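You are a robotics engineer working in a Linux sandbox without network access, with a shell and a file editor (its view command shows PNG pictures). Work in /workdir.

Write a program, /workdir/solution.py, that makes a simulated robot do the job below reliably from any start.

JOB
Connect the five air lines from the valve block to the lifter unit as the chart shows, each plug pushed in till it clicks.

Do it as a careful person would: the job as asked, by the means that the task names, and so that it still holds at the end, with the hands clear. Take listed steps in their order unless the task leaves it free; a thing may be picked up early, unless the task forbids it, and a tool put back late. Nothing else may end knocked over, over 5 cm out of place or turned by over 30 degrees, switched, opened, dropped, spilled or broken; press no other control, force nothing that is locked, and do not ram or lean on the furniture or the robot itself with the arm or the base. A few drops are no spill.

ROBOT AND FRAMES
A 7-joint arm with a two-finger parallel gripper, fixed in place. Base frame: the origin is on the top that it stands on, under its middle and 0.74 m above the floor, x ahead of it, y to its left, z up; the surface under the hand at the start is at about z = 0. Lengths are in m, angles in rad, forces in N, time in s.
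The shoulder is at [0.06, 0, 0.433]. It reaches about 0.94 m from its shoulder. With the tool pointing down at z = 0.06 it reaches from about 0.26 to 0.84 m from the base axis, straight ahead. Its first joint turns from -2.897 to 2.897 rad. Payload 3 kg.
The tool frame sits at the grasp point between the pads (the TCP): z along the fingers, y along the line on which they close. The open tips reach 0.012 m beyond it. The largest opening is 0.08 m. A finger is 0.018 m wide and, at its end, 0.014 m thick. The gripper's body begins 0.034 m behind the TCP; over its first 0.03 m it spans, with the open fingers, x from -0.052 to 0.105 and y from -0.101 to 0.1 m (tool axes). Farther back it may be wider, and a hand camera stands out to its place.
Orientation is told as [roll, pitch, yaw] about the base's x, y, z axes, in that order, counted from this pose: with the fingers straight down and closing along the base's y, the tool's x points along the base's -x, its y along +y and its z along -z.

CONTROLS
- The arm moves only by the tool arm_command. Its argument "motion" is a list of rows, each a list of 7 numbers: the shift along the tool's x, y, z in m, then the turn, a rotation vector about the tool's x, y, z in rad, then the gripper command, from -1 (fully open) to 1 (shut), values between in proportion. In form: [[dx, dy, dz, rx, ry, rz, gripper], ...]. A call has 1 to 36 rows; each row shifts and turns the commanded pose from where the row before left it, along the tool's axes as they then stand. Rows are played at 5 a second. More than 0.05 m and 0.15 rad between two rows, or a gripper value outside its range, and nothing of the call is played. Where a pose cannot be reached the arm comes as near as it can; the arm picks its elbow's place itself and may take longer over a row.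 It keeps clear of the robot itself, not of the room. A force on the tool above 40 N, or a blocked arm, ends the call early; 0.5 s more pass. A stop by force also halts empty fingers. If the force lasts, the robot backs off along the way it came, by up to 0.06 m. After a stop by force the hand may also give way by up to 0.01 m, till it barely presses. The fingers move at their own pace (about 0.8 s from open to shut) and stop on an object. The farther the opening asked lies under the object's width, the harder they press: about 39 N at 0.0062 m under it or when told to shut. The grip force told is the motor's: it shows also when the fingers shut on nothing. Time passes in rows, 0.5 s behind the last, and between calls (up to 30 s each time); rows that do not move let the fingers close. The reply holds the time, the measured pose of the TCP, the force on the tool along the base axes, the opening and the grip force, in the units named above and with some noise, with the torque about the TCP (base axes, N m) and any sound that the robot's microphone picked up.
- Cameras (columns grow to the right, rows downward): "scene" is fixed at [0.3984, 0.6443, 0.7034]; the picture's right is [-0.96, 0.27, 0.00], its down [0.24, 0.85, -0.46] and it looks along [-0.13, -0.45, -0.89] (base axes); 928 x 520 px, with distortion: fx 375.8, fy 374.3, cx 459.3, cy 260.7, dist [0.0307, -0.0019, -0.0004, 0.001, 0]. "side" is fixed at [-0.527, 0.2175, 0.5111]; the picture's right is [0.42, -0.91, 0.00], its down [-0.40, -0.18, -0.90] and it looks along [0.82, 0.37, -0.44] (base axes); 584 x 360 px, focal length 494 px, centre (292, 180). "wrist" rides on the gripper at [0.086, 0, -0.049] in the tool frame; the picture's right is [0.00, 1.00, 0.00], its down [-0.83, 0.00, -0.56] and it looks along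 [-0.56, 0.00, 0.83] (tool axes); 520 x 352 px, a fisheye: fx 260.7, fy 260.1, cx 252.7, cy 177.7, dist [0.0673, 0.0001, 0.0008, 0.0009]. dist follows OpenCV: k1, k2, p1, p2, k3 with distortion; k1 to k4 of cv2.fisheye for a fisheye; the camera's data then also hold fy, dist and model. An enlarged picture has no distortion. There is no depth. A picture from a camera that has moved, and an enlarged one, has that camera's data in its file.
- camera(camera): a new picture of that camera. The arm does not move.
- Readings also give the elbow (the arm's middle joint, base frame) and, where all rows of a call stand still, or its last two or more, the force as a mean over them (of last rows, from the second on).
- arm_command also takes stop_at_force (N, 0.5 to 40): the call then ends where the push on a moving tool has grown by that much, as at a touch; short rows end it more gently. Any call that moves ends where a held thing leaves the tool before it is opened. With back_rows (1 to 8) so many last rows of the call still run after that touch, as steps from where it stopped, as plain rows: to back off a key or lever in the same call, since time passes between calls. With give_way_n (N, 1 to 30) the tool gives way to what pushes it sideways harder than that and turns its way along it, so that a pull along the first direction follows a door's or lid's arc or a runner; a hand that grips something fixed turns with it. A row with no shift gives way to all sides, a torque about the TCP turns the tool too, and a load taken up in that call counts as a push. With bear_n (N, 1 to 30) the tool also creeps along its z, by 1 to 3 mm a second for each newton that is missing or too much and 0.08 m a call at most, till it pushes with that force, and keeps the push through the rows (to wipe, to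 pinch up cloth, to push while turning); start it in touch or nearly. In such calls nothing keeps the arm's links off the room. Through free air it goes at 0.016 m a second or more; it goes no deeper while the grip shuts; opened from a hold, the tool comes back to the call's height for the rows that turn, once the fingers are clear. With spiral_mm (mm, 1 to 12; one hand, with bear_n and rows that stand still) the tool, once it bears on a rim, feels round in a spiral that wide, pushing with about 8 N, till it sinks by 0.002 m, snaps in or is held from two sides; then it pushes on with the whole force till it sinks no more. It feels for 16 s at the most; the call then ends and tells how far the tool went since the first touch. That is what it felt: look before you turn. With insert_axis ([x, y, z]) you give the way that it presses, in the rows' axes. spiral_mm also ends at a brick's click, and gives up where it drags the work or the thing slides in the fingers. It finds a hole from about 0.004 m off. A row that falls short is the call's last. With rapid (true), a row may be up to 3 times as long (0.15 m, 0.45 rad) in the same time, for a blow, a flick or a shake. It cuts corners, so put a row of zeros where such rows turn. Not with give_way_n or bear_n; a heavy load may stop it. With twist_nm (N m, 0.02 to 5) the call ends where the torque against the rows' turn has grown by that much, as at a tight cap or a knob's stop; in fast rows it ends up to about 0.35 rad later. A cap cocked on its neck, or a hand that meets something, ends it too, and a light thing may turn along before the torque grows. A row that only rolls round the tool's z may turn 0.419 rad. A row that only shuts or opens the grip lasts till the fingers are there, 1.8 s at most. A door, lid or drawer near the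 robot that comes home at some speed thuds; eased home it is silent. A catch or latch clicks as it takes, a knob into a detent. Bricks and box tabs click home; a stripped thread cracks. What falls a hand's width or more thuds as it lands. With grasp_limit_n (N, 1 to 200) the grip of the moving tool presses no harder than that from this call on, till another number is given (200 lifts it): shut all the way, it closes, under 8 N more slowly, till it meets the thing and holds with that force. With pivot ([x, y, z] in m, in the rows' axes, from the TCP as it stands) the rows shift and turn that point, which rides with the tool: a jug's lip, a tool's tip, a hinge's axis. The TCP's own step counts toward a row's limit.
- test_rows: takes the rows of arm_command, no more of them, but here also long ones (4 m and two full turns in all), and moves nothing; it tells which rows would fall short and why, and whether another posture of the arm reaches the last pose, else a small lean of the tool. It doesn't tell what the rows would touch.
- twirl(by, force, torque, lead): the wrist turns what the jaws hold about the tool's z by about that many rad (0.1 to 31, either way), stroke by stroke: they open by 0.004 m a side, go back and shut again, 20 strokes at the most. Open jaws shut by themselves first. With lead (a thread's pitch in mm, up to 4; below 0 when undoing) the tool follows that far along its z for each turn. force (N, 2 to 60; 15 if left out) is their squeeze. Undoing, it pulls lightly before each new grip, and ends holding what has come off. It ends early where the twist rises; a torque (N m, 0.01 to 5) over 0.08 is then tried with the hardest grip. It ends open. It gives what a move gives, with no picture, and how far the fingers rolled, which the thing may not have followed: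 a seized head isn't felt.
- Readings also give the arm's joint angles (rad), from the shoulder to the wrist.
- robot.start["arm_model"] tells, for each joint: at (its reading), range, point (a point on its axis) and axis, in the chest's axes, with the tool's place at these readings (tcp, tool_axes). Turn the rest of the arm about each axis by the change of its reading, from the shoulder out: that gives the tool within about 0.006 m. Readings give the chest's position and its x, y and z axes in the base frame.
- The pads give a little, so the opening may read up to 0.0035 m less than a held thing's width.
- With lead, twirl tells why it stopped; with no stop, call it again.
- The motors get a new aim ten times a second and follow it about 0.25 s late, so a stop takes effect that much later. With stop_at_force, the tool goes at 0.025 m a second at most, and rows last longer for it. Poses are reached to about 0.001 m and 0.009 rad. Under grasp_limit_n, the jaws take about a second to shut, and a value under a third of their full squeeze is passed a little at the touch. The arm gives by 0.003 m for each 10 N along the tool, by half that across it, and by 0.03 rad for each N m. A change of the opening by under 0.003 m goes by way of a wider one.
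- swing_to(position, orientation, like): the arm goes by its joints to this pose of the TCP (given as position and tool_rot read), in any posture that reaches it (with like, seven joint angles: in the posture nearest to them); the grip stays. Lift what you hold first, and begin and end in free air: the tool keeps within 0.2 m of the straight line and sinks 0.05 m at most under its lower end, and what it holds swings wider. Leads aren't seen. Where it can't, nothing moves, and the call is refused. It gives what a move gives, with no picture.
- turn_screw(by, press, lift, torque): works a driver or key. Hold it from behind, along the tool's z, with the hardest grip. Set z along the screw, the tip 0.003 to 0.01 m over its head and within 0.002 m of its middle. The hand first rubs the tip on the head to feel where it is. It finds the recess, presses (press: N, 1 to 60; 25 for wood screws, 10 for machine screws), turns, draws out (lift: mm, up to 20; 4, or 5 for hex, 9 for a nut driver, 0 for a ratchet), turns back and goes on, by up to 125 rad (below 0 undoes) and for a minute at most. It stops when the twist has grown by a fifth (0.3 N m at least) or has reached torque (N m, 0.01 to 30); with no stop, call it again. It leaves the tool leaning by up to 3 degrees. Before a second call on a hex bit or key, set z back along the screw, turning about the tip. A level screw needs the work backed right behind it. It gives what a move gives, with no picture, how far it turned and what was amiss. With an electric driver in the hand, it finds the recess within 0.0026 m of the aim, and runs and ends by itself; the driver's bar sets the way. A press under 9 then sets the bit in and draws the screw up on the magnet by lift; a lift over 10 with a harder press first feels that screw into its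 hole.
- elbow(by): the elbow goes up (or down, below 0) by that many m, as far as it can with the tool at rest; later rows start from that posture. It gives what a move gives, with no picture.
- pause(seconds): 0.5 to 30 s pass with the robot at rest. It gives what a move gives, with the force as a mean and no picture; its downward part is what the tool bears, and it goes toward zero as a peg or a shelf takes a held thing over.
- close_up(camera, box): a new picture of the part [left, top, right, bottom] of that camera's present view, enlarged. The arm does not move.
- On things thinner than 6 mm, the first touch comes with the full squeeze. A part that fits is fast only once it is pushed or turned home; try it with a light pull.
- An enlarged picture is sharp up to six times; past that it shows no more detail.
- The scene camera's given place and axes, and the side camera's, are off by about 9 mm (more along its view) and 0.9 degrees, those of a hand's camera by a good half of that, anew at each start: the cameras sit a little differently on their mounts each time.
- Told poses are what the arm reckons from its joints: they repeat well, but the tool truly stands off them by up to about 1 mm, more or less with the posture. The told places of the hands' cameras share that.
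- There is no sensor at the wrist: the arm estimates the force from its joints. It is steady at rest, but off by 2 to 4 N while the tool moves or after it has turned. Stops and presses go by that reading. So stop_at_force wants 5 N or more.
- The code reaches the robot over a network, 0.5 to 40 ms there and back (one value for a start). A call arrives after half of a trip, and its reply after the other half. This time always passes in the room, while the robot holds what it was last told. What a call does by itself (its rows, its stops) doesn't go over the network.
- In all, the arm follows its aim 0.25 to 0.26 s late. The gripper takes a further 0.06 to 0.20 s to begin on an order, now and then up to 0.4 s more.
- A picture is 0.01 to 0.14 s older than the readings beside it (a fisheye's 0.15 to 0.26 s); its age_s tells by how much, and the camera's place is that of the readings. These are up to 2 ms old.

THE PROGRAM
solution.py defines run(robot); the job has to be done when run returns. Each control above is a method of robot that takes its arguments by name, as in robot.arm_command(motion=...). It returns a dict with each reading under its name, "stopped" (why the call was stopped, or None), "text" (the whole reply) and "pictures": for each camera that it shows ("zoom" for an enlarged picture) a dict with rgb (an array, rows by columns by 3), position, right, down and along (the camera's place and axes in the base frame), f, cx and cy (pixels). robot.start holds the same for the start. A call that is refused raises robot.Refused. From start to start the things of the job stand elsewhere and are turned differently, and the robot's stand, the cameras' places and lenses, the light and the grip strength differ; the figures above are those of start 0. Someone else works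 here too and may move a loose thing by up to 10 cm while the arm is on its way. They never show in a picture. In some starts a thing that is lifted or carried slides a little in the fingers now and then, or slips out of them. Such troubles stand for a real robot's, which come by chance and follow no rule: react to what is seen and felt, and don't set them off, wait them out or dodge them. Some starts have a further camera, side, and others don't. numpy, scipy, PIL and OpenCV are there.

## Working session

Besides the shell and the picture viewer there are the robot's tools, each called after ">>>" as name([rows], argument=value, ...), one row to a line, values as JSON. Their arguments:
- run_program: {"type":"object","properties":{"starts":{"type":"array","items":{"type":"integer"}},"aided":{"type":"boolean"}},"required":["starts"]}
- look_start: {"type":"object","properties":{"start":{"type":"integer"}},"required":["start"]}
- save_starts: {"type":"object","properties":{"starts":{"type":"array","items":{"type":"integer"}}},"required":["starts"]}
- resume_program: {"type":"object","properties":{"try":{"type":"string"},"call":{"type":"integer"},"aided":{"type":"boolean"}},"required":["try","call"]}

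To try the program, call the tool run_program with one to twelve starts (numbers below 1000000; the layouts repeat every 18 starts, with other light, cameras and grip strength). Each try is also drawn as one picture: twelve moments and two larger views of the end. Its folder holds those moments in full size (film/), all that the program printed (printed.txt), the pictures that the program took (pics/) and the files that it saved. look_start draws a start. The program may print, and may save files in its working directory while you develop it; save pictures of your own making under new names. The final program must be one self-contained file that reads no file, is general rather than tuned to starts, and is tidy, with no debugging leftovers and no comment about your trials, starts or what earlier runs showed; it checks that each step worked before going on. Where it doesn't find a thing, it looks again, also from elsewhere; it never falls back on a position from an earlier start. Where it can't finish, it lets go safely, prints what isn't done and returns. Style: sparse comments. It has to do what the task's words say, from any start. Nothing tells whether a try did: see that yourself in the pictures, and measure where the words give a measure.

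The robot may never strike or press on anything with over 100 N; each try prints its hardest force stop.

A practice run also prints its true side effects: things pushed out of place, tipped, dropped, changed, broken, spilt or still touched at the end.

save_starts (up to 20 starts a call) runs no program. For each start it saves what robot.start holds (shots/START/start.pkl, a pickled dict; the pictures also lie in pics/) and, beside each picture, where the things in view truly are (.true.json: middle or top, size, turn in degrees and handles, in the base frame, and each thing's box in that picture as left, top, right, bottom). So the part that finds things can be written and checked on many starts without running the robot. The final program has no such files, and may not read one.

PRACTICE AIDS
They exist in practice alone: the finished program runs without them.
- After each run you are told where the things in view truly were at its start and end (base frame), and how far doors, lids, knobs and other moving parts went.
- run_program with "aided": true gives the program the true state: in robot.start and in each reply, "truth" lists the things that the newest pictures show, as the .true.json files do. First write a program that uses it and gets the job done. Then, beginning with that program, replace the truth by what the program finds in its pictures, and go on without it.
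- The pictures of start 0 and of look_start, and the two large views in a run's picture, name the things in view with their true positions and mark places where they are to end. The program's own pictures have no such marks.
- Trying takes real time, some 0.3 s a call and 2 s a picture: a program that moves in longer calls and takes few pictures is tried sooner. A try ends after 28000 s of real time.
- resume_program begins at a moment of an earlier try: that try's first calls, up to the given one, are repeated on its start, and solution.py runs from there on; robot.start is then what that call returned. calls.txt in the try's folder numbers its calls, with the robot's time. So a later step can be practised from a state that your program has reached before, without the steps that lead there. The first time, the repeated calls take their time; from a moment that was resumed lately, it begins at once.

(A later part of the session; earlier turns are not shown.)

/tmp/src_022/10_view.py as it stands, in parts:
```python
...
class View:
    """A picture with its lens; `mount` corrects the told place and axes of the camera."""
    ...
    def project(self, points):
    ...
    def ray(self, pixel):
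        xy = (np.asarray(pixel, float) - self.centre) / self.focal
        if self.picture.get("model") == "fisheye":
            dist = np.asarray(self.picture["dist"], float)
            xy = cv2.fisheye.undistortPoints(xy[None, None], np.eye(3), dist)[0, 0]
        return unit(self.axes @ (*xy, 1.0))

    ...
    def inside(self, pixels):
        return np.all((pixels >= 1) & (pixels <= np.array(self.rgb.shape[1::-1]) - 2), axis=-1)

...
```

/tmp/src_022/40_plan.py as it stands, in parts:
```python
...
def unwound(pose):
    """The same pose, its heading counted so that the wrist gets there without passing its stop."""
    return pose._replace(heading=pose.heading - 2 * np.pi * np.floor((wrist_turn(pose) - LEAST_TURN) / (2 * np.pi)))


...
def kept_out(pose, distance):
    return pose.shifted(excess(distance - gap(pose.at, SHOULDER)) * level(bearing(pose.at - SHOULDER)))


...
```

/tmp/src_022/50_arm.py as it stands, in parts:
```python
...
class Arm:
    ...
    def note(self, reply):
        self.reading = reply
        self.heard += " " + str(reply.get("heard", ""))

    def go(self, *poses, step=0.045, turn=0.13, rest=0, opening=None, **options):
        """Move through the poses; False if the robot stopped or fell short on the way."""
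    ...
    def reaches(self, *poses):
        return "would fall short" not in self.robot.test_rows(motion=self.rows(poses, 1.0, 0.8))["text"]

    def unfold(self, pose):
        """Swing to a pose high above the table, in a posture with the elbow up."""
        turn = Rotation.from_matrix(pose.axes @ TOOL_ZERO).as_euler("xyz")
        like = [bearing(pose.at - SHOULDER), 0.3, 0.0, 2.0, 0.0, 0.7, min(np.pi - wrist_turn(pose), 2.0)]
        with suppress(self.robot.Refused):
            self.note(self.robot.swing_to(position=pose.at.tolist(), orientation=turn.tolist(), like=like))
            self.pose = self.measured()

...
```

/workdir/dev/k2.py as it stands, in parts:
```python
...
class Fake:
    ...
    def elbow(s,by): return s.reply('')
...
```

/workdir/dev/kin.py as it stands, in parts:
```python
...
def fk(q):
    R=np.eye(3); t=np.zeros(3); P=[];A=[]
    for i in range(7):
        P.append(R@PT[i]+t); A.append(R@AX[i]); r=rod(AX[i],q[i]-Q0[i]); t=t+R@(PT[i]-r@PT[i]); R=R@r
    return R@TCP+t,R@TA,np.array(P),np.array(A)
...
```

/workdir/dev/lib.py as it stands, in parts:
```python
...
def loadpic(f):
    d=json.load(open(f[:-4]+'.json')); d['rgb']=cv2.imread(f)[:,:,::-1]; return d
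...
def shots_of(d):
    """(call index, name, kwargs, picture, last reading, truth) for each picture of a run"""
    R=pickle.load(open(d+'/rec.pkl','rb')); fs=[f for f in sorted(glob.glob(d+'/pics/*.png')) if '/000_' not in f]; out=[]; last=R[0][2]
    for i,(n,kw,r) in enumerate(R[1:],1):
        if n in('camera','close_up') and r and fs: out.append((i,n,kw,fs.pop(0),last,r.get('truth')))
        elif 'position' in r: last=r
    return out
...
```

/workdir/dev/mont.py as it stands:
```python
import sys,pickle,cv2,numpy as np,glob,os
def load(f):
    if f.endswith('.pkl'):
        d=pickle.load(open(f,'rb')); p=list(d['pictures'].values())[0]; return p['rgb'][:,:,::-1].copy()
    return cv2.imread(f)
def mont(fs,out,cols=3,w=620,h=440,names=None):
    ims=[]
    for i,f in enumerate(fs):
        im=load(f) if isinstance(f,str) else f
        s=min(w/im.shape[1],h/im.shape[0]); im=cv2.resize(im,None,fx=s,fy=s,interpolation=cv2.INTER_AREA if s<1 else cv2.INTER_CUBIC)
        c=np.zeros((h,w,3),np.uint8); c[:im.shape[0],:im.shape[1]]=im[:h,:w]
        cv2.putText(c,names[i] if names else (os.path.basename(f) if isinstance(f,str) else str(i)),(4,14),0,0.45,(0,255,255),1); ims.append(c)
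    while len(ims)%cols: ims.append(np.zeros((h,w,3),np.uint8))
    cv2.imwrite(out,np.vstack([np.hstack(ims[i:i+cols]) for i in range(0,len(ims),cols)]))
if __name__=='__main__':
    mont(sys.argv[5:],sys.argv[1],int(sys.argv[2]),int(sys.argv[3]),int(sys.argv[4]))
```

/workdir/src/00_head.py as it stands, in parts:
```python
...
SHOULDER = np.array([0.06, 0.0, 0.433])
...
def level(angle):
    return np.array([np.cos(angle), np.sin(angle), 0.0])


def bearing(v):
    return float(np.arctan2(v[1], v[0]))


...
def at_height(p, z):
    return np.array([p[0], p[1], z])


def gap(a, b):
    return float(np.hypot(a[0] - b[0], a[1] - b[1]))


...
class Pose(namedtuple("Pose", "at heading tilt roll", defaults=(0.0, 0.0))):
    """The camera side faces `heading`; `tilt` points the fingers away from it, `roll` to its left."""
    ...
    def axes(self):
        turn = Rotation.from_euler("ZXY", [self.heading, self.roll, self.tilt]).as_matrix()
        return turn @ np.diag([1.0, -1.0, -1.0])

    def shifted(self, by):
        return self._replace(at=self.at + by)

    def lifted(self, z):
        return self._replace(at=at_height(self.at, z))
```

View /workdir/v/m.png

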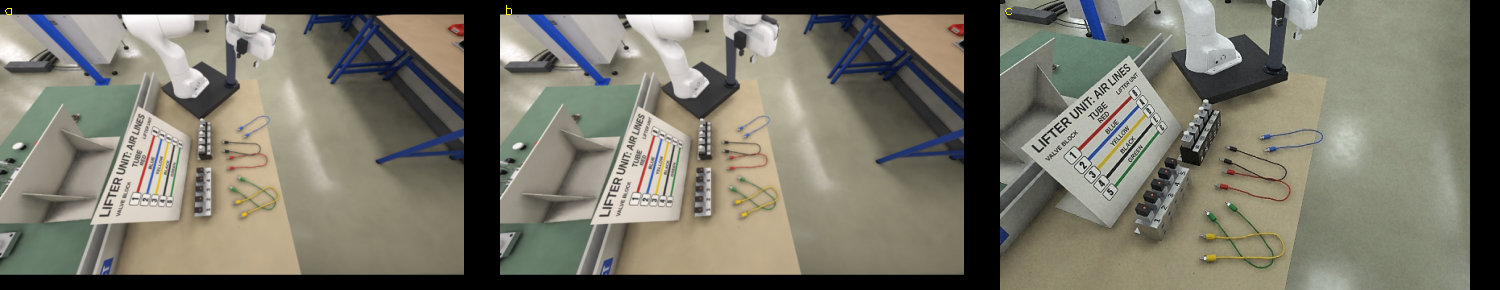

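>>> save_starts(starts=[7204,7222,7240,7258,7276,7294,7312,7330,7348,7366,7384,7402,7210,7228,7246,7264,7282,7300,7318,7336])

```text
shots/7204: start.pkl, pics/000_scene.true.json, pics/000_wrist.true.json, pics/000_side.true.json
shots/7222: start.pkl, pics/000_scene.true.json, pics/000_wrist.true.json, pics/000_side.true.json
shots/7240: start.pkl, pics/000_scene.true.json, pics/000_wrist.true.json, pics/000_side.true.json
shots/7258: start.pkl, pics/000_scene.true.json, pics/000_wrist.true.json, pics/000_side.true.json
shots/7276: start.pkl, pics/000_scene.true.json, pics/000_wrist.true.json, pics/000_side.true.json
shots/7294: start.pkl, pics/000_scene.true.json, pics/000_wrist.true.json, pics/000_side.true.json
shots/7312: start.pkl, pics/000_scene.true.json, pics/000_wrist.true.json, pics/000_side.true.json
shots/7330: start.pkl, pics/000_scene.true.json, pics/000_wrist.true.json, pics/000_side.true.json
shots/7348: start.pkl, pics/000_scene.true.json, pics/000_wrist.true.json, pics/000_side.true.json
shots/7366: start.pkl, pics/000_scene.true.json, pics/000_wrist.true.json, pics/000_side.true.json
shots/7384: start.pkl, pics/000_scene.true.json, pics/000_wrist.true.json, pics/000_side.true.json
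shots/7402: start.pkl, pics/000_scene.true.json, pics/000_wrist.true.json, pics/000_side.true.json
shots/7210: start.pkl, pics/000_scene.true.json, pics/000_wrist.true.json, pics/000_side.true.json
shots/7228: start.pkl, pics/000_scene.true.json, pics/000_wrist.true.json, pics/000_side.true.json
shots/7246: start.pkl, pics/000_scene.true.json, pics/000_wrist.true.json, pics/000_side.true.json
shots/7264: start.pkl, pics/000_scene.true.json, pics/000_wrist.true.json, pics/000_side.true.json
shots/7282: start.pkl, pics/000_scene.true.json, pics/000_wrist.true.json, pics/000_side.true.json
shots/7300: start.pkl, pics/000_scene.true.json, pics/000_wrist.true.json, pics/000_side.true.json
shots/7318: start.pkl, pics/000_scene.true.json, pics/000_wrist.true.json, pics/000_side.true.json
shots/7336: start.pkl, pics/000_scene.true.json, pics/000_wrist.true.json, pics/000_side.true.json
```

>>> save_starts(starts=[7200,7218,7236,7254,7272,7290,7308,7326,7420,7438,7456,7474,7492,7510,7354,7372,7390,7408,7426,7444])

```text
shots/7200: start.pkl, pics/000_scene.true.json, pics/000_wrist.true.json, pics/000_side.true.json
shots/7218: start.pkl, pics/000_scene.true.json, pics/000_wrist.true.json, pics/000_side.true.json
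shots/7236: start.pkl, pics/000_scene.true.json, pics/000_wrist.true.json, pics/000_side.true.json
shots/7254: start.pkl, pics/000_scene.true.json, pics/000_wrist.true.json, pics/000_side.true.json
shots/7272: start.pkl, pics/000_scene.true.json, pics/000_wrist.true.json, pics/000_side.true.json
shots/7290: start.pkl, pics/000_scene.true.json, pics/000_wrist.true.json, pics/000_side.true.json
shots/7308: start.pkl, pics/000_scene.true.json, pics/000_wrist.true.json, pics/000_side.true.json
shots/7326: start.pkl, pics/000_scene.true.json, pics/000_wrist.true.json, pics/000_side.true.json
shots/7420: start.pkl, pics/000_scene.true.json, pics/000_wrist.true.json, pics/000_side.true.json
shots/7438: start.pkl, pics/000_scene.true.json, pics/000_wrist.true.json, pics/000_side.true.json
shots/7456: start.pkl, pics/000_scene.true.json, pics/000_wrist.true.json, pics/000_side.true.json
shots/7474: start.pkl, pics/000_scene.true.json, pics/000_wrist.true.json, pics/000_side.true.json
shots/7492: start.pkl, pics/000_scene.true.json, pics/000_wrist.true.json, pics/000_side.true.json
shots/7510: start.pkl, pics/000_scene.true.json, pics/000_wrist.true.json, pics/000_side.true.json
shots/7354: start.pkl, pics/000_scene.true.json, pics/000_wrist.true.json, pics/000_side.true.json
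shots/7372: start.pkl, pics/000_scene.true.json, pics/000_wrist.true.json, pics/000_side.true.json
shots/7390: start.pkl, pics/000_scene.true.json, pics/000_wrist.true.json, pics/000_side.true.json
shots/7408: start.pkl, pics/000_scene.true.json, pics/000_wrist.true.json, pics/000_side.true.json
shots/7426: start.pkl, pics/000_scene.true.json, pics/000_wrist.true.json, pics/000_side.true.json
shots/7444: start.pkl, pics/000_scene.true.json, pics/000_wrist.true.json, pics/000_side.true.json
```

```bash
cd /workdir/dev && python - <<'E'
from lib import *
A=[]
for f in glob.glob('/workdir/shots/*/start.pkl'):
    r=pickle.load(open(f,'rb')); s=int(f.split('/')[3]); A.append((s,r))
for d in glob.glob('/workdir/runs/01[789]*')+glob.glob('/workdir/runs/02[2-9]*'):
    try: A.append((int(d.split('start')[1]),pickle.load(open(d+'/rec.pkl','rb'))[0][2]))
    except: pass
A=dict(A); print(len(A))
for s,r in sorted(A.items(),key=lambda x:x[1]['position'][0]):
    q=r['joint angles']
    if abs(q[2])>0.6 or q[1]<-0.6 or r['position'][0]<0 or abs(q[6])>2.2: print(s,s%18,np.round(r['position'],2),np.round(q,1))
P=np.array([[gap(r['position'],SHOULDER),r['position'][2],r['tool_rot'][2]] for r in A.values()]); print(P.min(0),P.max(0))
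print(np.array(pickle.load(open('../shots/0/start.pkl','rb'))['arm_model']['range']).T)
E
```

```text
108
7294 4 [-0.26  0.5   0.3 ] [ 0.2 -0.9  1.8  2.   1.   1.1  1.5]
7474 4 [-0.18  0.45  0.4 ] [ 1.8 -0.1  0.3  2.2  0.   1.   2. ]
7312 4 [-0.16  0.45  0.31] [2.  0.  0.  2.4 0.  0.7 2. ]
4 4 [-0.16  0.4   0.3 ] [ 0.5  1.   1.7  2.4 -1.1  1.2 -3.4]
7318 10 [-0.14  0.5   0.34] [ 2.2  0.1 -0.2  2.2  0.   0.8  1.9]
7384 4 [-0.14  0.41  0.34] [ 1.9 -0.1  0.2  2.5  0.   0.8  2. ]
7492 4 [-0.1   0.38  0.36] [ 1.9 -0.3  0.1  2.6  0.   0.8  2. ]
5404 4 [-0.09  0.32  0.35] [ 0.9 -0.9  1.1  2.7  0.8  1.2  1.3]
7420 4 [-0.09  0.38  0.35] [ 1.7 -0.3  0.3  2.6  0.1  0.8  1.9]
7210 10 [-0.08  0.45  0.35] [ 0.9 -0.2  1.   2.4  0.2  0.8  1.7]
5410 10 [-0.06  0.43  0.31] [ 1.  -0.2  0.9  2.6  0.2  0.7  1.7]
7438 4 [-0.05  0.44  0.3 ] [ 1.1 -0.1  0.7  2.5  0.1  0.7  1.7]
7254 0 [-0.04  0.43  0.34] [ 0.9 -0.3  0.9  2.5  0.3  0.8  1.6]
7282 10 [-0.01  0.48  0.32] [ 1.4 -0.   0.3  2.4  0.   0.7  1.7]
7222 4 [-0.    0.49  0.37] [ 0.9 -0.1  0.8  2.3  0.1  0.9  1.6]
1816 16 [ 0.5  -0.12  0.35] [ 0.4 -0.2 -0.6  2.5 -0.2  0.8 -0.1]
[ 0.348  0.293 -0.003] [0.59  0.402 0.005]
[[-2.862 -1.728 -2.862  0.105 -2.862 -0.576 -3.648]
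 [ 2.862  1.728  2.862  3.037  2.862  3.124  2.077]]
```

```bash
cd /workdir && cat dev/build.py && cat > dev/x8.py <<'E'
def run(robot):
    arm = Arm(robot)
    q = lambda s: print(s, np.round(arm.reading["joint angles"], 1), arm.pose.at.round(2))
    way = np.radians(75)
    pose = unwound(Pose(at_height(SHOULDER + 0.55 * level(way), 0.4), way + np.radians(80), np.radians(-15)))
    q("start")
    try:
        arm.note(robot.elbow(by=0.3)); q("elbow")
    except robot.Refused as e:
        print("refused", e)
    out = bearing(arm.pose.at - SHOULDER)
    print([int(arm.reaches(arm.pose.shifted(0.1 * level(out + a)).lifted(0.4))) for a in np.radians([0, -30, -60, -90, 30, 60])])
    print(arm.go(kept_out(arm.pose, 0.52).lifted(0.4))); q("out")
    arm.unfold(pose); q("swung")
E
python dev/build.py dev/x8.py
```

```text
import glob,sys
src=''.join(open(f).read() for f in sorted(glob.glob('/workdir/src/[0-9]*.py')))
src+=open('/workdir/dev/devtail.py').read()
for f in sys.argv[1:]: src+=open(f).read()
open('/workdir/solution.py','w').write(src)
compile(src,'solution.py','exec')
```

>>> run_program(starts=[5404,7294,4], aided=true)

```text
start 5404: the program ran to its end; ended at 3 s after 9 calls; force stops 0; side effects: none; picture: runs/028_start5404/film.png
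truly, at the start (base frame, m): red air line middle [0.124, 0.569, 0.005]; red plug middle [0.232, 0.511, 0.007], turned -132.0 degrees; red plug middle [0.188, 0.471, 0.007], turned -131.0 degrees; blue air line middle [-0.096, 0.449, 0.003]; blue plug middle [0.024, 0.451, 0.008], turned -104.0 degrees; blue plug middle [0.01, 0.393, 0.008], turned -104.0 degrees; yellow air line middle [0.243, 0.72, 0.006]; yellow plug middle [0.358, 0.696, 0.007], turned -114.0 degrees; yellow plug middle [0.335, 0.641, 0.007], turned -123.0 degrees; black air line middle [0.086, 0.498, 0.004]; black plug middle [0.176, 0.426, 0.007], turned -144.0 degrees; black plug middle [0.136, 0.386, 0.008], turned -142.0 degrees; green air line middle [0.246, 0.7, 0.003]; green plug middle [0.301, 0.587, 0.008], turned -167.0 degrees; green plug middle [0.237, 0.586, 0.008], turned -163.0 degrees
truly, at the end (base frame, m): red air line middle [0.124, 0.569, 0.005]; red plug middle [0.232, 0.511, 0.007], turned -132.0 degrees; red plug middle [0.188, 0.471, 0.007], turned -131.0 degrees; blue air line middle [-0.096, 0.449, 0.003]; blue plug middle [0.024, 0.451, 0.008], turned -104.0 degrees; blue plug middle [0.01, 0.393, 0.008], turned -104.0 degrees; yellow air line middle [0.243, 0.72, 0.006]; yellow plug middle [0.358, 0.696, 0.007], turned -114.0 degrees; yellow plug middle [0.335, 0.641, 0.007], turned -123.0 degrees; black air line middle [0.086, 0.498, 0.004]; black plug middle [0.176, 0.426, 0.007], turned -144.0 degrees; black plug middle [0.136, 0.386, 0.008], turned -142.0 degrees; green air line middle [0.246, 0.7, 0.003]; green plug middle [0.301, 0.587, 0.008], turned -167.0 degrees; green plug middle [0.237, 0.586, 0.008], turned -163.0 degrees
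start [ 0.9 -0.9  1.1  2.7  0.8  1.2  1.3] [-0.09  0.32  0.35]
elbow [ 0.9 -0.9  1.1  2.7  0.8  1.2  1.3] [-0.09  0.32  0.35]
[1, 1, 0, 0, 1, 0]
True
out [ 0.3 -1.1  1.4  2.1  1.   1.5  1.3] [-0.16  0.47  0.4 ]
swung [ 0.3 -1.1  1.4  2.1  1.   1.5  1.3] [-0.16  0.47  0.4 ]

start 7294: the program ran to its end; ended at 2 s after 9 calls; force stops 0; side effects: none; picture: runs/028_start7294/film.png
truly, at the start (base frame, m): red air line middle [0.124, 0.569, 0.005]; red plug middle [0.232, 0.511, 0.007], turned -132.0 degrees; red plug middle [0.188, 0.471, 0.007], turned -131.0 degrees; blue air line middle [-0.096, 0.449, 0.003]; blue plug middle [0.024, 0.451, 0.008], turned -104.0 degrees; blue plug middle [0.01, 0.393, 0.008], turned -104.0 degrees; yellow air line middle [0.243, 0.72, 0.006]; yellow plug middle [0.358, 0.696, 0.007], turned -114.0 degrees; yellow plug middle [0.335, 0.641, 0.007], turned -123.0 degrees; black air line middle [0.086, 0.498, 0.004]; black plug middle [0.176, 0.426, 0.007], turned -144.0 degrees; black plug middle [0.136, 0.386, 0.008], turned -142.0 degrees; green air line middle [0.246, 0.7, 0.003]; green plug middle [0.301, 0.587, 0.008], turned -167.0 degrees; green plug middle [0.237, 0.586, 0.008], turned -163.0 degrees
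truly, at the end (base frame, m): red air line middle [0.124, 0.569, 0.005]; red plug middle [0.232, 0.511, 0.007], turned -132.0 degrees; red plug middle [0.188, 0.471, 0.007], turned -131.0 degrees; blue air line middle [-0.096, 0.449, 0.003]; blue plug middle [0.024, 0.451, 0.008], turned -104.0 degrees; blue plug middle [0.01, 0.393, 0.008], turned -104.0 degrees; yellow air line middle [0.243, 0.72, 0.006]; yellow plug middle [0.358, 0.696, 0.007], turned -114.0 degrees; yellow plug middle [0.335, 0.641, 0.007], turned -123.0 degrees; black air line middle [0.086, 0.498, 0.004]; black plug middle [0.176, 0.426, 0.007], turned -144.0 degrees; black plug middle [0.136, 0.386, 0.008], turned -142.0 degrees; green air line middle [0.246, 0.7, 0.003]; green plug middle [0.301, 0.587, 0.008], turned -167.0 degrees; green plug middle [0.237, 0.586, 0.008], turned -163.0 degrees
start [ 0.2 -0.9  1.8  2.   1.   1.1  1.5] [-0.26  0.5   0.3 ]
elbow [ 0.2 -0.9  1.8  2.   1.   1.1  1.5] [-0.26  0.5   0.3 ]
[0, 0, 0, 1, 1, 1]
True
out [ 0.2 -0.9  1.6  1.9  0.9  1.4  1.6] [-0.26  0.5   0.4 ]
swung [ 0.2 -0.9  1.6  1.9  0.9  1.4  1.6] [-0.26  0.5   0.4 ]

start 4: the program ran to its end; ended at 10 s after 9 calls; force stops 0; side effects: none; picture: runs/028_start4/film.png
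truly, at the start (base frame, m): red air line middle [0.124, 0.569, 0.005]; red plug middle [0.232, 0.511, 0.007], turned -132.0 degrees; red plug middle [0.188, 0.471, 0.007], turned -131.0 degrees; blue air line middle [-0.096, 0.449, 0.003]; blue plug middle [0.024, 0.451, 0.008], turned -104.0 degrees; blue plug middle [0.01, 0.393, 0.008], turned -104.0 degrees; yellow air line middle [0.243, 0.72, 0.006]; yellow plug middle [0.358, 0.696, 0.007], turned -114.0 degrees; yellow plug middle [0.335, 0.641, 0.007], turned -123.0 degrees; black air line middle [0.086, 0.498, 0.004]; black plug middle [0.176, 0.426, 0.007], turned -144.0 degrees; black plug middle [0.136, 0.386, 0.008], turned -142.0 degrees; green air line middle [0.246, 0.7, 0.003]; green plug middle [0.301, 0.587, 0.008], turned -167.0 degrees; green plug middle [0.237, 0.586, 0.008], turned -163.0 degrees
truly, at the end (base frame, m): red air line middle [0.124, 0.569, 0.005]; red plug middle [0.232, 0.511, 0.007], turned -132.0 degrees; red plug middle [0.188, 0.471, 0.007], turned -131.0 degrees; blue air line middle [-0.096, 0.449, 0.003]; blue plug middle [0.024, 0.451, 0.008], turned -104.0 degrees; blue plug middle [0.01, 0.393, 0.008], turned -104.0 degrees; yellow air line middle [0.243, 0.72, 0.006]; yellow plug middle [0.358, 0.696, 0.007], turned -114.0 degrees; yellow plug middle [0.335, 0.641, 0.007], turned -123.0 degrees; black air line middle [0.086, 0.498, 0.004]; black plug middle [0.176, 0.426, 0.007], turned -144.0 degrees; black plug middle [0.136, 0.386, 0.008], turned -142.0 degrees; green air line middle [0.246, 0.7, 0.003]; green plug middle [0.301, 0.587, 0.008], turned -167.0 degrees; green plug middle [0.237, 0.586, 0.008], turned -163.0 degrees
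start [ 0.5  1.   1.7  2.4 -1.1  1.2 -3.4] [-0.16  0.4   0.3 ]
elbow [ 0.4  0.6  1.7  2.5 -0.8  0.9 -3.6] [-0.16  0.4   0.3 ]
[1, 1, 1, 1, 1, 1]
True
out [ 0.6  0.8  1.7  2.1 -0.9  1.3 -3.6] [-0.19  0.46  0.4 ]
swung [0.9 0.  0.4 2.1 0.3 1.  1.5] [0.2  0.53 0.4 ]
```

```bash
cd /workdir/dev && python - <<'E'
from kin import *
for q in ([0.95,-0.91,1.05,2.72,0.84,1.16,1.35],[0.496, -1.347, 1.079, 2.583, 1.065, 1.646, 1.052],[0.3,-1.1,1.4,2.1,1.,1.5,1.3],[0.2,-0.9,1.8,2.,1.,1.1,1.5],[2.,0,0,2.4,0,.7,2]):
    p,R,P,A=fk(q); print(P[[2,3,4,5,6]].round(2).tolist(),p.round(2))
S=shots_of('/workdir/runs/025_start5404'); v=View(loadpic(S[0][3])); k=v.rgb.shape[1]/300
for px in ((152,62),):
    r=v.ray(np.array(px)*k); print([(v.at+r*(z-v.at[2])/r[2]).round(3) for z in (0.1,)])
F=['/workdir/shots/7294/pics/000_scene.png','/workdir/shots/7294/pics/000_side.png','/workdir/shots/7294/pics/000_wrist.png']
best=[]
for f in glob.glob('/workdir/shots/*/pics/000_s*.png'):
    d=json.load(open(f[:-4]+'.json')); d['rgb']=np.zeros((int(d['cy']*2),int(d['cx']*2),3)); v=View(d)
    zs=[z for z in np.arange(0.1,1.3,.02) if v.inside(v.project([-0.13,0.16,z])) and (np.array([-0.13,0.16,z])-v.at)@v.axes[:,2]>0.1]
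    if zs: best.append((max(zs),f))
best.sort(); print(best[-3:]); mont(F+[b[1] for b in best[-3:]],'/workdir/v/m.png',3,480,280,list('abcdef'))
E
grep REF ../runs/028*/log.txt
```

```text
[[-0.09, -0.2, 0.63], [-0.13, -0.14, 0.66], [-0.11, 0.24, 0.56], [-0.11, 0.24, 0.56], [-0.09, 0.32, 0.45]] [-0.09  0.32  0.35]
[[-0.21, -0.15, 0.5], [-0.24, -0.08, 0.54], [-0.09, 0.28, 0.6], [-0.09, 0.28, 0.6], [-0.04, 0.35, 0.5]] [-0.04  0.35  0.4 ]
[[-0.21, -0.08, 0.58], [-0.23, -0.0, 0.59], [-0.2, 0.39, 0.59], [-0.2, 0.39, 0.59], [-0.18, 0.47, 0.48]] [-0.17  0.46  0.38]
[[-0.18, -0.05, 0.63], [-0.21, 0.03, 0.61], [-0.27, 0.4, 0.49], [-0.27, 0.4, 0.49], [-0.27, 0.49, 0.39]] [-0.27  0.49  0.29]
[[0.06, 0.0, 0.75], [0.03, 0.08, 0.75], [-0.11, 0.37, 0.52], [-0.11, 0.37, 0.52], [-0.15, 0.45, 0.42]] [-0.15  0.45  0.32]
[array([-0.174,  0.172,  0.1  ])]
[(np.float64(0.54), '/workdir/shots/7276/pics/000_scene.png'), (np.float64(0.6200000000000001), '/workdir/shots/2/pics/000_scene.png'), (np.float64(0.7000000000000001), '/workdir/shots/12/pics/000_scene.png')]grep: ../runs/028*/log.txt: No such file or directory
```

View /workdir/v/m.png

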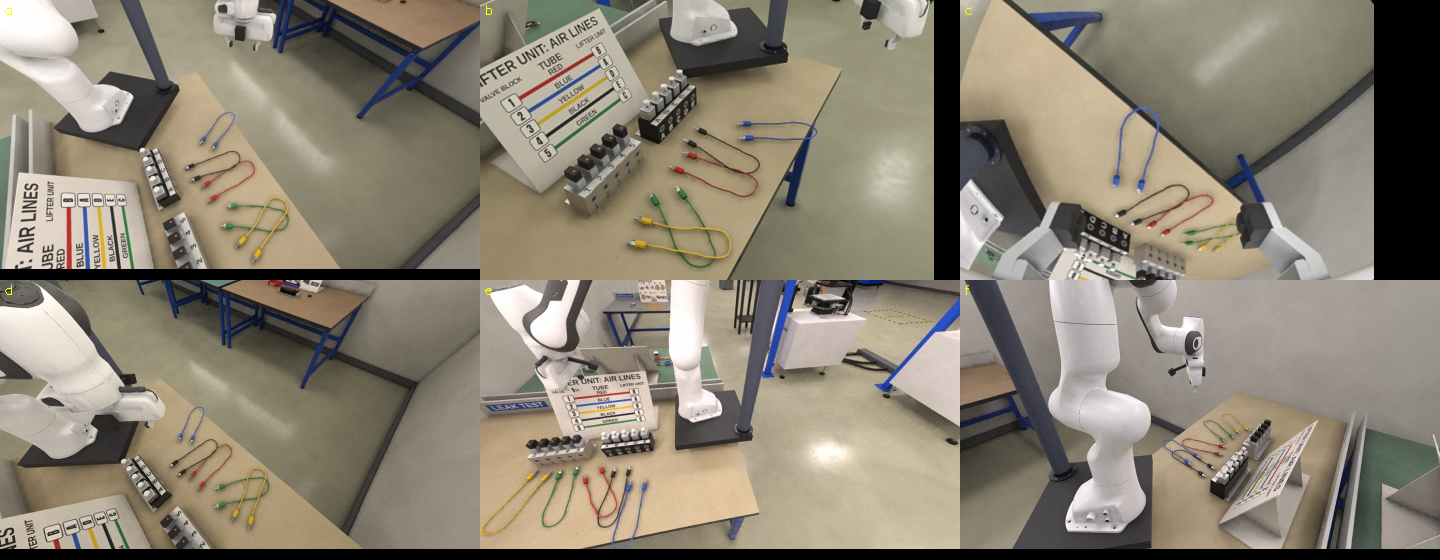

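```bash
cd /workdir && ls && ls dev src && wc -l src/*.py && cat src/50_arm.py
```

```text
dev
pics
runs
shots
solution.py
src
start0
v
dev:
ba0.py
base0.py
blocks.pkl
build.py
cam0.py
ch.py
devtail.py
e1.py
e2.py
ed.py
f1.py
f2.py
fin.py
final.py
fz.py
g1.py
g2.py
gy.py
ikm.py
k2.py
k3.py
k4.py
kin.py
ld.py
lib.py
mont.py
ms.py
ms2.py
o.py
p.py
pt.py
q.py
r.py
res.py
s.py
sh.py
st.py
t1.py
t10.py
t11.py
t12.py
t2.py
t3.py
t4.py
t5.py
t6.py
t7.py
t8.py
t9.py
x1.py
x2.py
x3.py
x4.py
x5.py
x6.py
x7.py
x8.py
xf.py
xr.py

src:
00_head.py
10_view.py
20_ports.py
25_chart.py
30_grip.py
40_plan.py
50_arm.py
60_survey.py
70_job.py
  161 src/00_head.py
  229 src/10_view.py
  129 src/20_ports.py
  124 src/25_chart.py
   68 src/30_grip.py
  372 src/40_plan.py
  107 src/50_arm.py
   78 src/60_survey.py
  344 src/70_job.py
 1612 total
# ---------------------------------------------------------------- the arm

class Arm:
    def __init__(self, robot):
        self.robot, self.reading = robot, robot.start
        self.opening = robot.start["width"]
        self.mount = np.zeros(6)
        self.heard = ""
        self.pose = self.measured()

    def tool(self):
        turn = Rotation.from_euler("xyz", self.reading["tool_rot"]).as_matrix()
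        return np.array(self.reading["position"], float), turn @ TOOL_ZERO

    def measured(self):
        at, axes = self.tool()
        heading, roll, tilt = Rotation.from_matrix(axes @ np.diag([1.0, -1.0, -1.0])).as_euler("ZXY")
        wound = bearing(at - SHOULDER) + np.pi - self.reading["joint angles"][6]
        return Pose(at, wound + wrap(heading - wound), tilt, roll)

    def force(self):
        return np.array(self.reading.get("mean force", self.reading["ft_force"]), float)

    def holds_plug(self):
        return self.opening == 0 and self.reading["width"] > 0.008

    def rows(self, poses, step, turn):
        rows, here = [], self.pose
        for goal in poses:
            a, b = np.r_[here.at, here[1:]], np.r_[goal.at, goal[1:]]
            count = max(1, int(np.ceil(max(np.linalg.norm((b - a)[:3]) / step, np.linalg.norm((b - a)[3:]) / turn))))
            for x in np.linspace(a, b, count + 1)[1:]:
                there = Pose(x[:3], *x[3:])
                rotation = Rotation.from_matrix(here.axes.T @ there.axes).as_rotvec()
                grip = np.clip(1 - self.opening / 0.04, -1, 1)
                rows.append(np.r_[(there.at - here.at) @ here.axes, rotation, grip].tolist())
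                here = there
        return rows

    def note(self, reply):
        self.reading = reply
        self.heard += " " + str(reply.get("heard", ""))

    def go(self, *poses, step=0.045, turn=0.13, rest=0, opening=None, **options):
        """Move through the poses; False if the robot stopped or fell short on the way."""
        if opening is not None:
            self.opening = opening
        rows = self.rows(poses + poses[-1:] * rest, step, turn)
        for first in range(0, len(rows), 36):
            self.note(self.robot.arm_command(motion=rows[first:first + 36], **options))
            if self.reading["stopped"] or "out of reach" in self.reading["text"] or "bear_n" in options:
                self.pose = self.measured()
                return False
        self.pose = poses[-1]
        return True

    def travel(self, pose, height=HIGH, **options):
        """Take the empty hand to a pose, over everything on the table."""
        pose = within_reach(pose)
        over = [p.lifted(height) for p in (self.pose, pose) if p.at[2] < height - 0.005]
        return self.go(*over, pose, rest=2, **options)

    def reaches(self, *poses):
        return "would fall short" not in self.robot.test_rows(motion=self.rows(poses, 1.0, 0.8))["text"]

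    def unfold(self, pose):
        """Swing to a pose high above the table, in a posture with the elbow up."""
        turn = Rotation.from_matrix(pose.axes @ TOOL_ZERO).as_euler("xyz")
        like = [bearing(pose.at - SHOULDER), 0.3, 0.0, 2.0, 0.0, 0.7, min(np.pi - wrist_turn(pose), 2.0)]
        with suppress(self.robot.Refused):
            self.note(self.robot.swing_to(position=pose.at.tolist(), orientation=turn.tolist(), like=like))
            self.pose = self.measured()

    def soar(self, pose, **options):
        """Take the empty hand to a pose high above the table, and leave the arm at ease there."""
        for _ in range(12):
            if self.travel(pose, **options) or self.pose.at[2] > 0.22:
                break
            self.go(self.pose.shifted(0.044 * UP))
        else:
            raise Stuck("the arm does not get clear of the table")
        log("soar", np.round(self.reading["joint angles"], 2))
        self.unfold(pose)
        log("    ", np.round(self.reading["joint angles"], 2))

    def view(self, box=None):
        if box is None:
            picture = self.robot.camera(camera="wrist")["pictures"]["wrist"]
        else:
            picture = self.robot.close_up(camera="wrist", box=[int(round(x)) for x in box])["pictures"]["zoom"]
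        return View(picture, self.mount, self.tool())

    def enlarged(self, pixels, margin):
        """An enlarged square picture that takes in these pixels of the hand camera."""
        size = np.array(self.robot.start["pictures"]["wrist"]["rgb"].shape[1::-1])
        pixels = np.clip(pixels, 0, size)
        half = min(np.ptp(pixels, axis=0).max() / 2 + margin, 140)
        middle = np.clip((pixels.min(0) + pixels.max(0)) / 2, half, size - half)
        return self.view(np.r_[middle - half, middle + half])

    def view_of(self, points, margin=10):
        first, (at, axes) = self.robot.start, self.tool()
        turn = Rotation.from_euler("xyz", first["tool_rot"]).as_matrix() @ TOOL_ZERO
        as_at_first = (np.asarray(points) - at) @ axes @ turn.T + first["position"]
        return self.enlarged(View(first["pictures"]["wrist"], self.mount).project(as_at_first), margin)
```

```bash
cd /workdir && cat src/60_survey.py && cat dev/x8.py && cat dev/kin.py && cat dev/build.py dev/final.py
```

```text
# ---------------------------------------------------------------- the survey

# Parts of the hand camera's picture.
HALVES = ([15, 0, 260, 245], [245, 0, 490, 245])
FINGERS, HELD_PLUG = [135, 122, 365, 352], [180, 192, 340, 352]


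def aimed_at(target, heading, tilt, distance):
    """The pose at which the hand camera looks straight at the target."""
    pose = Pose(target, heading, np.radians(tilt))
    return unwound(pose.shifted(-pose.axes @ (CAMERA + distance * CAMERA_AXIS)))


def lookout(frame, u, v, z, turn, tilt):
    return unwound(Pose(frame.point(u, v, z), frame.heading + np.radians(turn), np.radians(tilt)))


def coloured_plugs(table, least):
    return [plug for colour in COLOURS if colour != "black" for plug in table.plugs(colour, least)]


def find_lines(arm):
    """A frame in the midst of the loose plugs, which point against its v."""
    hints = []
    for name, picture in arm.robot.start["pictures"].items():
        view = View(picture, tool=arm.tool() if name == "wrist" else None)
        hints += [plug.at for plug in coloured_plugs(TableMap([view], SHOULDER, 0.9, 0.003), 0.48)]
    crowd = max(([p for p in hints if gap(p, q) < 0.35] for q in hints), key=len, default=[])
    places = [np.median(crowd, axis=0)] if len(crowd) >= 3 else []
    first = bearing(arm.pose.at - SHOULDER)
    places += [SHOULDER + 0.5 * level(a) for a in sorted(np.arange(-2, 2.1, 0.8), key=lambda a: abs(a - first))]
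    for place in places:
        way = bearing(place - SHOULDER)
        above = at_height(SHOULDER + np.clip(gap(place, SHOULDER), 0.4, 0.62) * level(way), 0.37)
        pose = unwound(Pose(above, way + np.radians(80), np.radians(-15)))
        if abs(arm.reading["joint angles"][2]) > 0.9:
            arm.go(arm.pose.lifted(0.4))
            arm.unfold(pose.lifted(0.4))
        arm.travel(pose, 0.36, opening=0.03)
        plugs = coloured_plugs(TableMap([arm.view(box) for box in HALVES], above, 0.6, 0.002), 0.62)
        ahead = sum(level(plug.heading) for plug in plugs)
        if np.linalg.norm(ahead) > 2.5:
            return Frame(np.mean([plug.at for plug in plugs], axis=0), bearing(-ahead))
    raise Failed("the air lines are not in sight")


def find_blocks(arm, lines):
    """The two blocks, left one first, and their ports' names. This also fixes the hand camera's mount."""
    for u, v, turn in ((0.05, 0.04, 5), (0.05, 0.1, -15), (0.0, 0.1, 25), (0.0, 0.0, 90), (0.0, 0.0, 180)):
        arm.travel(lookout(lines, u, v, 0.21, turn, 18))
        views = [arm.view(box) for box in ([15, 25, 270, 280], [235, 25, 490, 280])]
        fingers = arm.view(FINGERS)
        with suppress(Failed):
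            blocks, mount = rough_blocks(views)
            for b, swing, tilt, distance in ((1, 15, 0, 0.17), (1, 50, 15, 0.21), (0, 50, 0, 0.2), (0, 0, 12, 0.18)):
                block, heading = blocks[b], blocks[b].heading + np.radians(swing)
                arm.travel(aimed_at(block.point(0, 0.01, PORT_HEIGHT), heading, tilt, distance))
                views.append(arm.view_of([block.port(0), block.port(4)], 25))
                blocks, mount = adjust(views, blocks, mount, 0.018)
            blocks, mount = adjust(views, blocks, mount, 0.012)
            blocks, mount = adjust(views, blocks, mount, 0.004)
            names = [read_labels(views, block) for block in blocks]
            fingers.remount(mount)
            blocks, arm.mount = adjust(views, blocks, mount, 0.012, sight_pads(fingers, arm.opening))
            if sorted(names[0] + names[1]) == list(NUMBERS + LETTERS):
                return blocks, names
    raise Failed("the valve block and the lifter unit are not in sight")


def find_chart(arm, frame):
    for u, v, turn, tilt in ((-0.04, 0.03, 10, 22), (-0.04, -0.04, 5, 18), (-0.12, 0.0, 5, 22), (0.06, 0.0, 20, 22)):
        arm.travel(lookout(frame, u, v, 0.34, turn, tilt))
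        with suppress(Failed):
            ends = np.concatenate(list(chart_bars(arm.view()).values()))
            return read_chart(arm.enlarged(ends, 0.22 * np.ptp(ends, axis=0).max()))
    raise Failed("the chart cannot be read")


def run(robot):
    arm = Arm(robot)
    q = lambda s: print(s, np.round(arm.reading["joint angles"], 1), arm.pose.at.round(2))
    way = np.radians(75)
    pose = unwound(Pose(at_height(SHOULDER + 0.55 * level(way), 0.4), way + np.radians(80), np.radians(-15)))
    q("start")
    try:
        arm.note(robot.elbow(by=0.3)); q("elbow")
    except robot.Refused as e:
        print("refused", e)
    out = bearing(arm.pose.at - SHOULDER)
    print([int(arm.reaches(arm.pose.shifted(0.1 * level(out + a)).lifted(0.4))) for a in np.radians([0, -30, -60, -90, 30, 60])])
    print(arm.go(kept_out(arm.pose, 0.52).lifted(0.4))); q("out")
    arm.unfold(pose); q("swung")
from lib import *
M=pickle.load(open('../shots/0/start.pkl','rb'))['arm_model']
Q0=np.array(M['at']); RG=np.array(M['range']); PT=np.array(M['point'])+[0,0,0.433]; AX=unit(M['axis']); TCP=np.array(M['tcp'])+[0,0,0.433]; TA=np.array(M['tool_axes']).T
def rod(a,t):
    K=np.array([[0,-a[2],a[1]],[a[2],0,-a[0]],[-a[1],a[0],0]]); return np.eye(3)+np.sin(t)*K+(1-np.cos(t))*K@K
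def fk(q):
    R=np.eye(3); t=np.zeros(3); P=[];A=[]
    for i in range(7):
        P.append(R@PT[i]+t); A.append(R@AX[i]); r=rod(AX[i],q[i]-Q0[i]); t=t+R@(PT[i]-r@PT[i]); R=R@r
    return R@TCP+t,R@TA,np.array(P),np.array(A)
def swivel(q):
    p,R,P,A=fk(q); w=unit(P[5]-SHOULDER); e=P[3]-SHOULDER; up=unit(UP-w*(w@UP)); return np.degrees(np.arctan2(e@np.cross(up,w),e@up))
def ik(pose,q7):
    az=bearing(pose.at-SHOULDER); best=None
    for sw in (0,0.5,-0.5):
        q=np.clip([az+sw,0.8,-sw,1.9,sw*2,0.5,q7],RG[:,0]+0.06,RG[:,1]-0.06)
        def f(q):
            p,R,_,_=fk(q); return np.r_[(p-pose.at)*1000,Rotation.from_matrix(R@pose.axes.T).as_rotvec()*300,swivel(q)*0.01]
        s=least_squares(f,q,bounds=(RG[:,0]+0.05,RG[:,1]-0.05),max_nfev=60)
        if best is None or s.cost<best.cost: best=s
        if best.cost<0.005: break
    return best.x,np.linalg.norm(best.fun[:6])
if __name__=='__main__':
    for s,blocks in {9:[(0.6354,0.207,1.5718),(0.3654,0.2065,1.5718)],10:[(0.3766,0.5223,2.3568),(0.1857,0.3312,2.3575)],17:[(0.6865,0.2049,1.5716),(0.417,0.2036,1.5716)]}.items():
        B=[Frame(b,b[2]) for b in blocks]
        items=[('p1',B[0].point(-.08,.03,.05),B[0].heading),('pA',B[1].point(-.08,.03,.05),B[0].heading),('pE',B[1].point(.08,.03,.05),B[0].heading)]+[(p.colour,at_height(p.at,0.015),p.heading+np.pi) for p in sorted(truth_plugs(s),key=lambda p:(p.colour,-p.at[0]))[::2]]
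        for n,at,h in items:
            o=f'{s} {n:7} r={gap(at,SHOULDER):.3f} rel={np.degrees(wrap(h-bearing(at-SHOULDER))):4.0f}'
            for nm,pose,q7 in (('R+',Pose(at,h,np.radians(10)),1.9),('R-',Pose(at,h,np.radians(10)),-3.5),('F',Pose(at,h+np.pi,np.radians(-36)),-0.5)):
                q,e=ik(pose,q7); o+=f' | {nm} err {e:4.1f} sw {swivel(q):4.0f} q5 {q[4]:5.2f} q6 {q[5]:5.2f} q7 {q[6]:5.2f}'
            print(o)
import glob,sys
src=''.join(open(f).read() for f in sorted(glob.glob('/workdir/src/[0-9]*.py')))
src+=open('/workdir/dev/devtail.py').read()
for f in sys.argv[1:]: src+=open(f).read()
open('/workdir/solution.py','w').write(src)
compile(src,'solution.py','exec')
import glob,re,ast
src=''.join(open(f).read() for f in sorted(glob.glob('/workdir/src/[0-9]*.py')))
src=''.join(l for l in src.splitlines(True) if not re.match(r'\s*(for .*: )?log\(',l))
assert not re.search(r'(?<![.\w])log\(',src)
open('/workdir/solution.py','w').write(src); T=ast.parse(src)
names=re.findall(r'\w+',src)
defs={n.name for n in ast.walk(T) if isinstance(n,(ast.FunctionDef,ast.ClassDef))}|{n.id for n in ast.walk(T) if isinstance(n,ast.Name) and isinstance(n.ctx,ast.Store)}|{a.name for n in ast.walk(T) if isinstance(n,ast.ImportFrom) for a in n.names}
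print('once:',[d for d in defs if names.count(d)==1])
for f in (n for n in ast.walk(T) if isinstance(n,ast.FunctionDef)):
    st={n.id for n in ast.walk(f) if isinstance(n,ast.Name) and isinstance(n.ctx,ast.Store)}|{a.arg for a in f.args.args}; ld={n.id for n in ast.walk(f) if isinstance(n,ast.Name) and isinstance(n.ctx,ast.Load)}
    if st-ld-{'_','self'}: print(f.name,st-ld-{'_','self'})
L=src.splitlines(); print(len(L),'lines; long:',[(i+1,len(l)) for i,l in enumerate(L) if len(l)>120])
```

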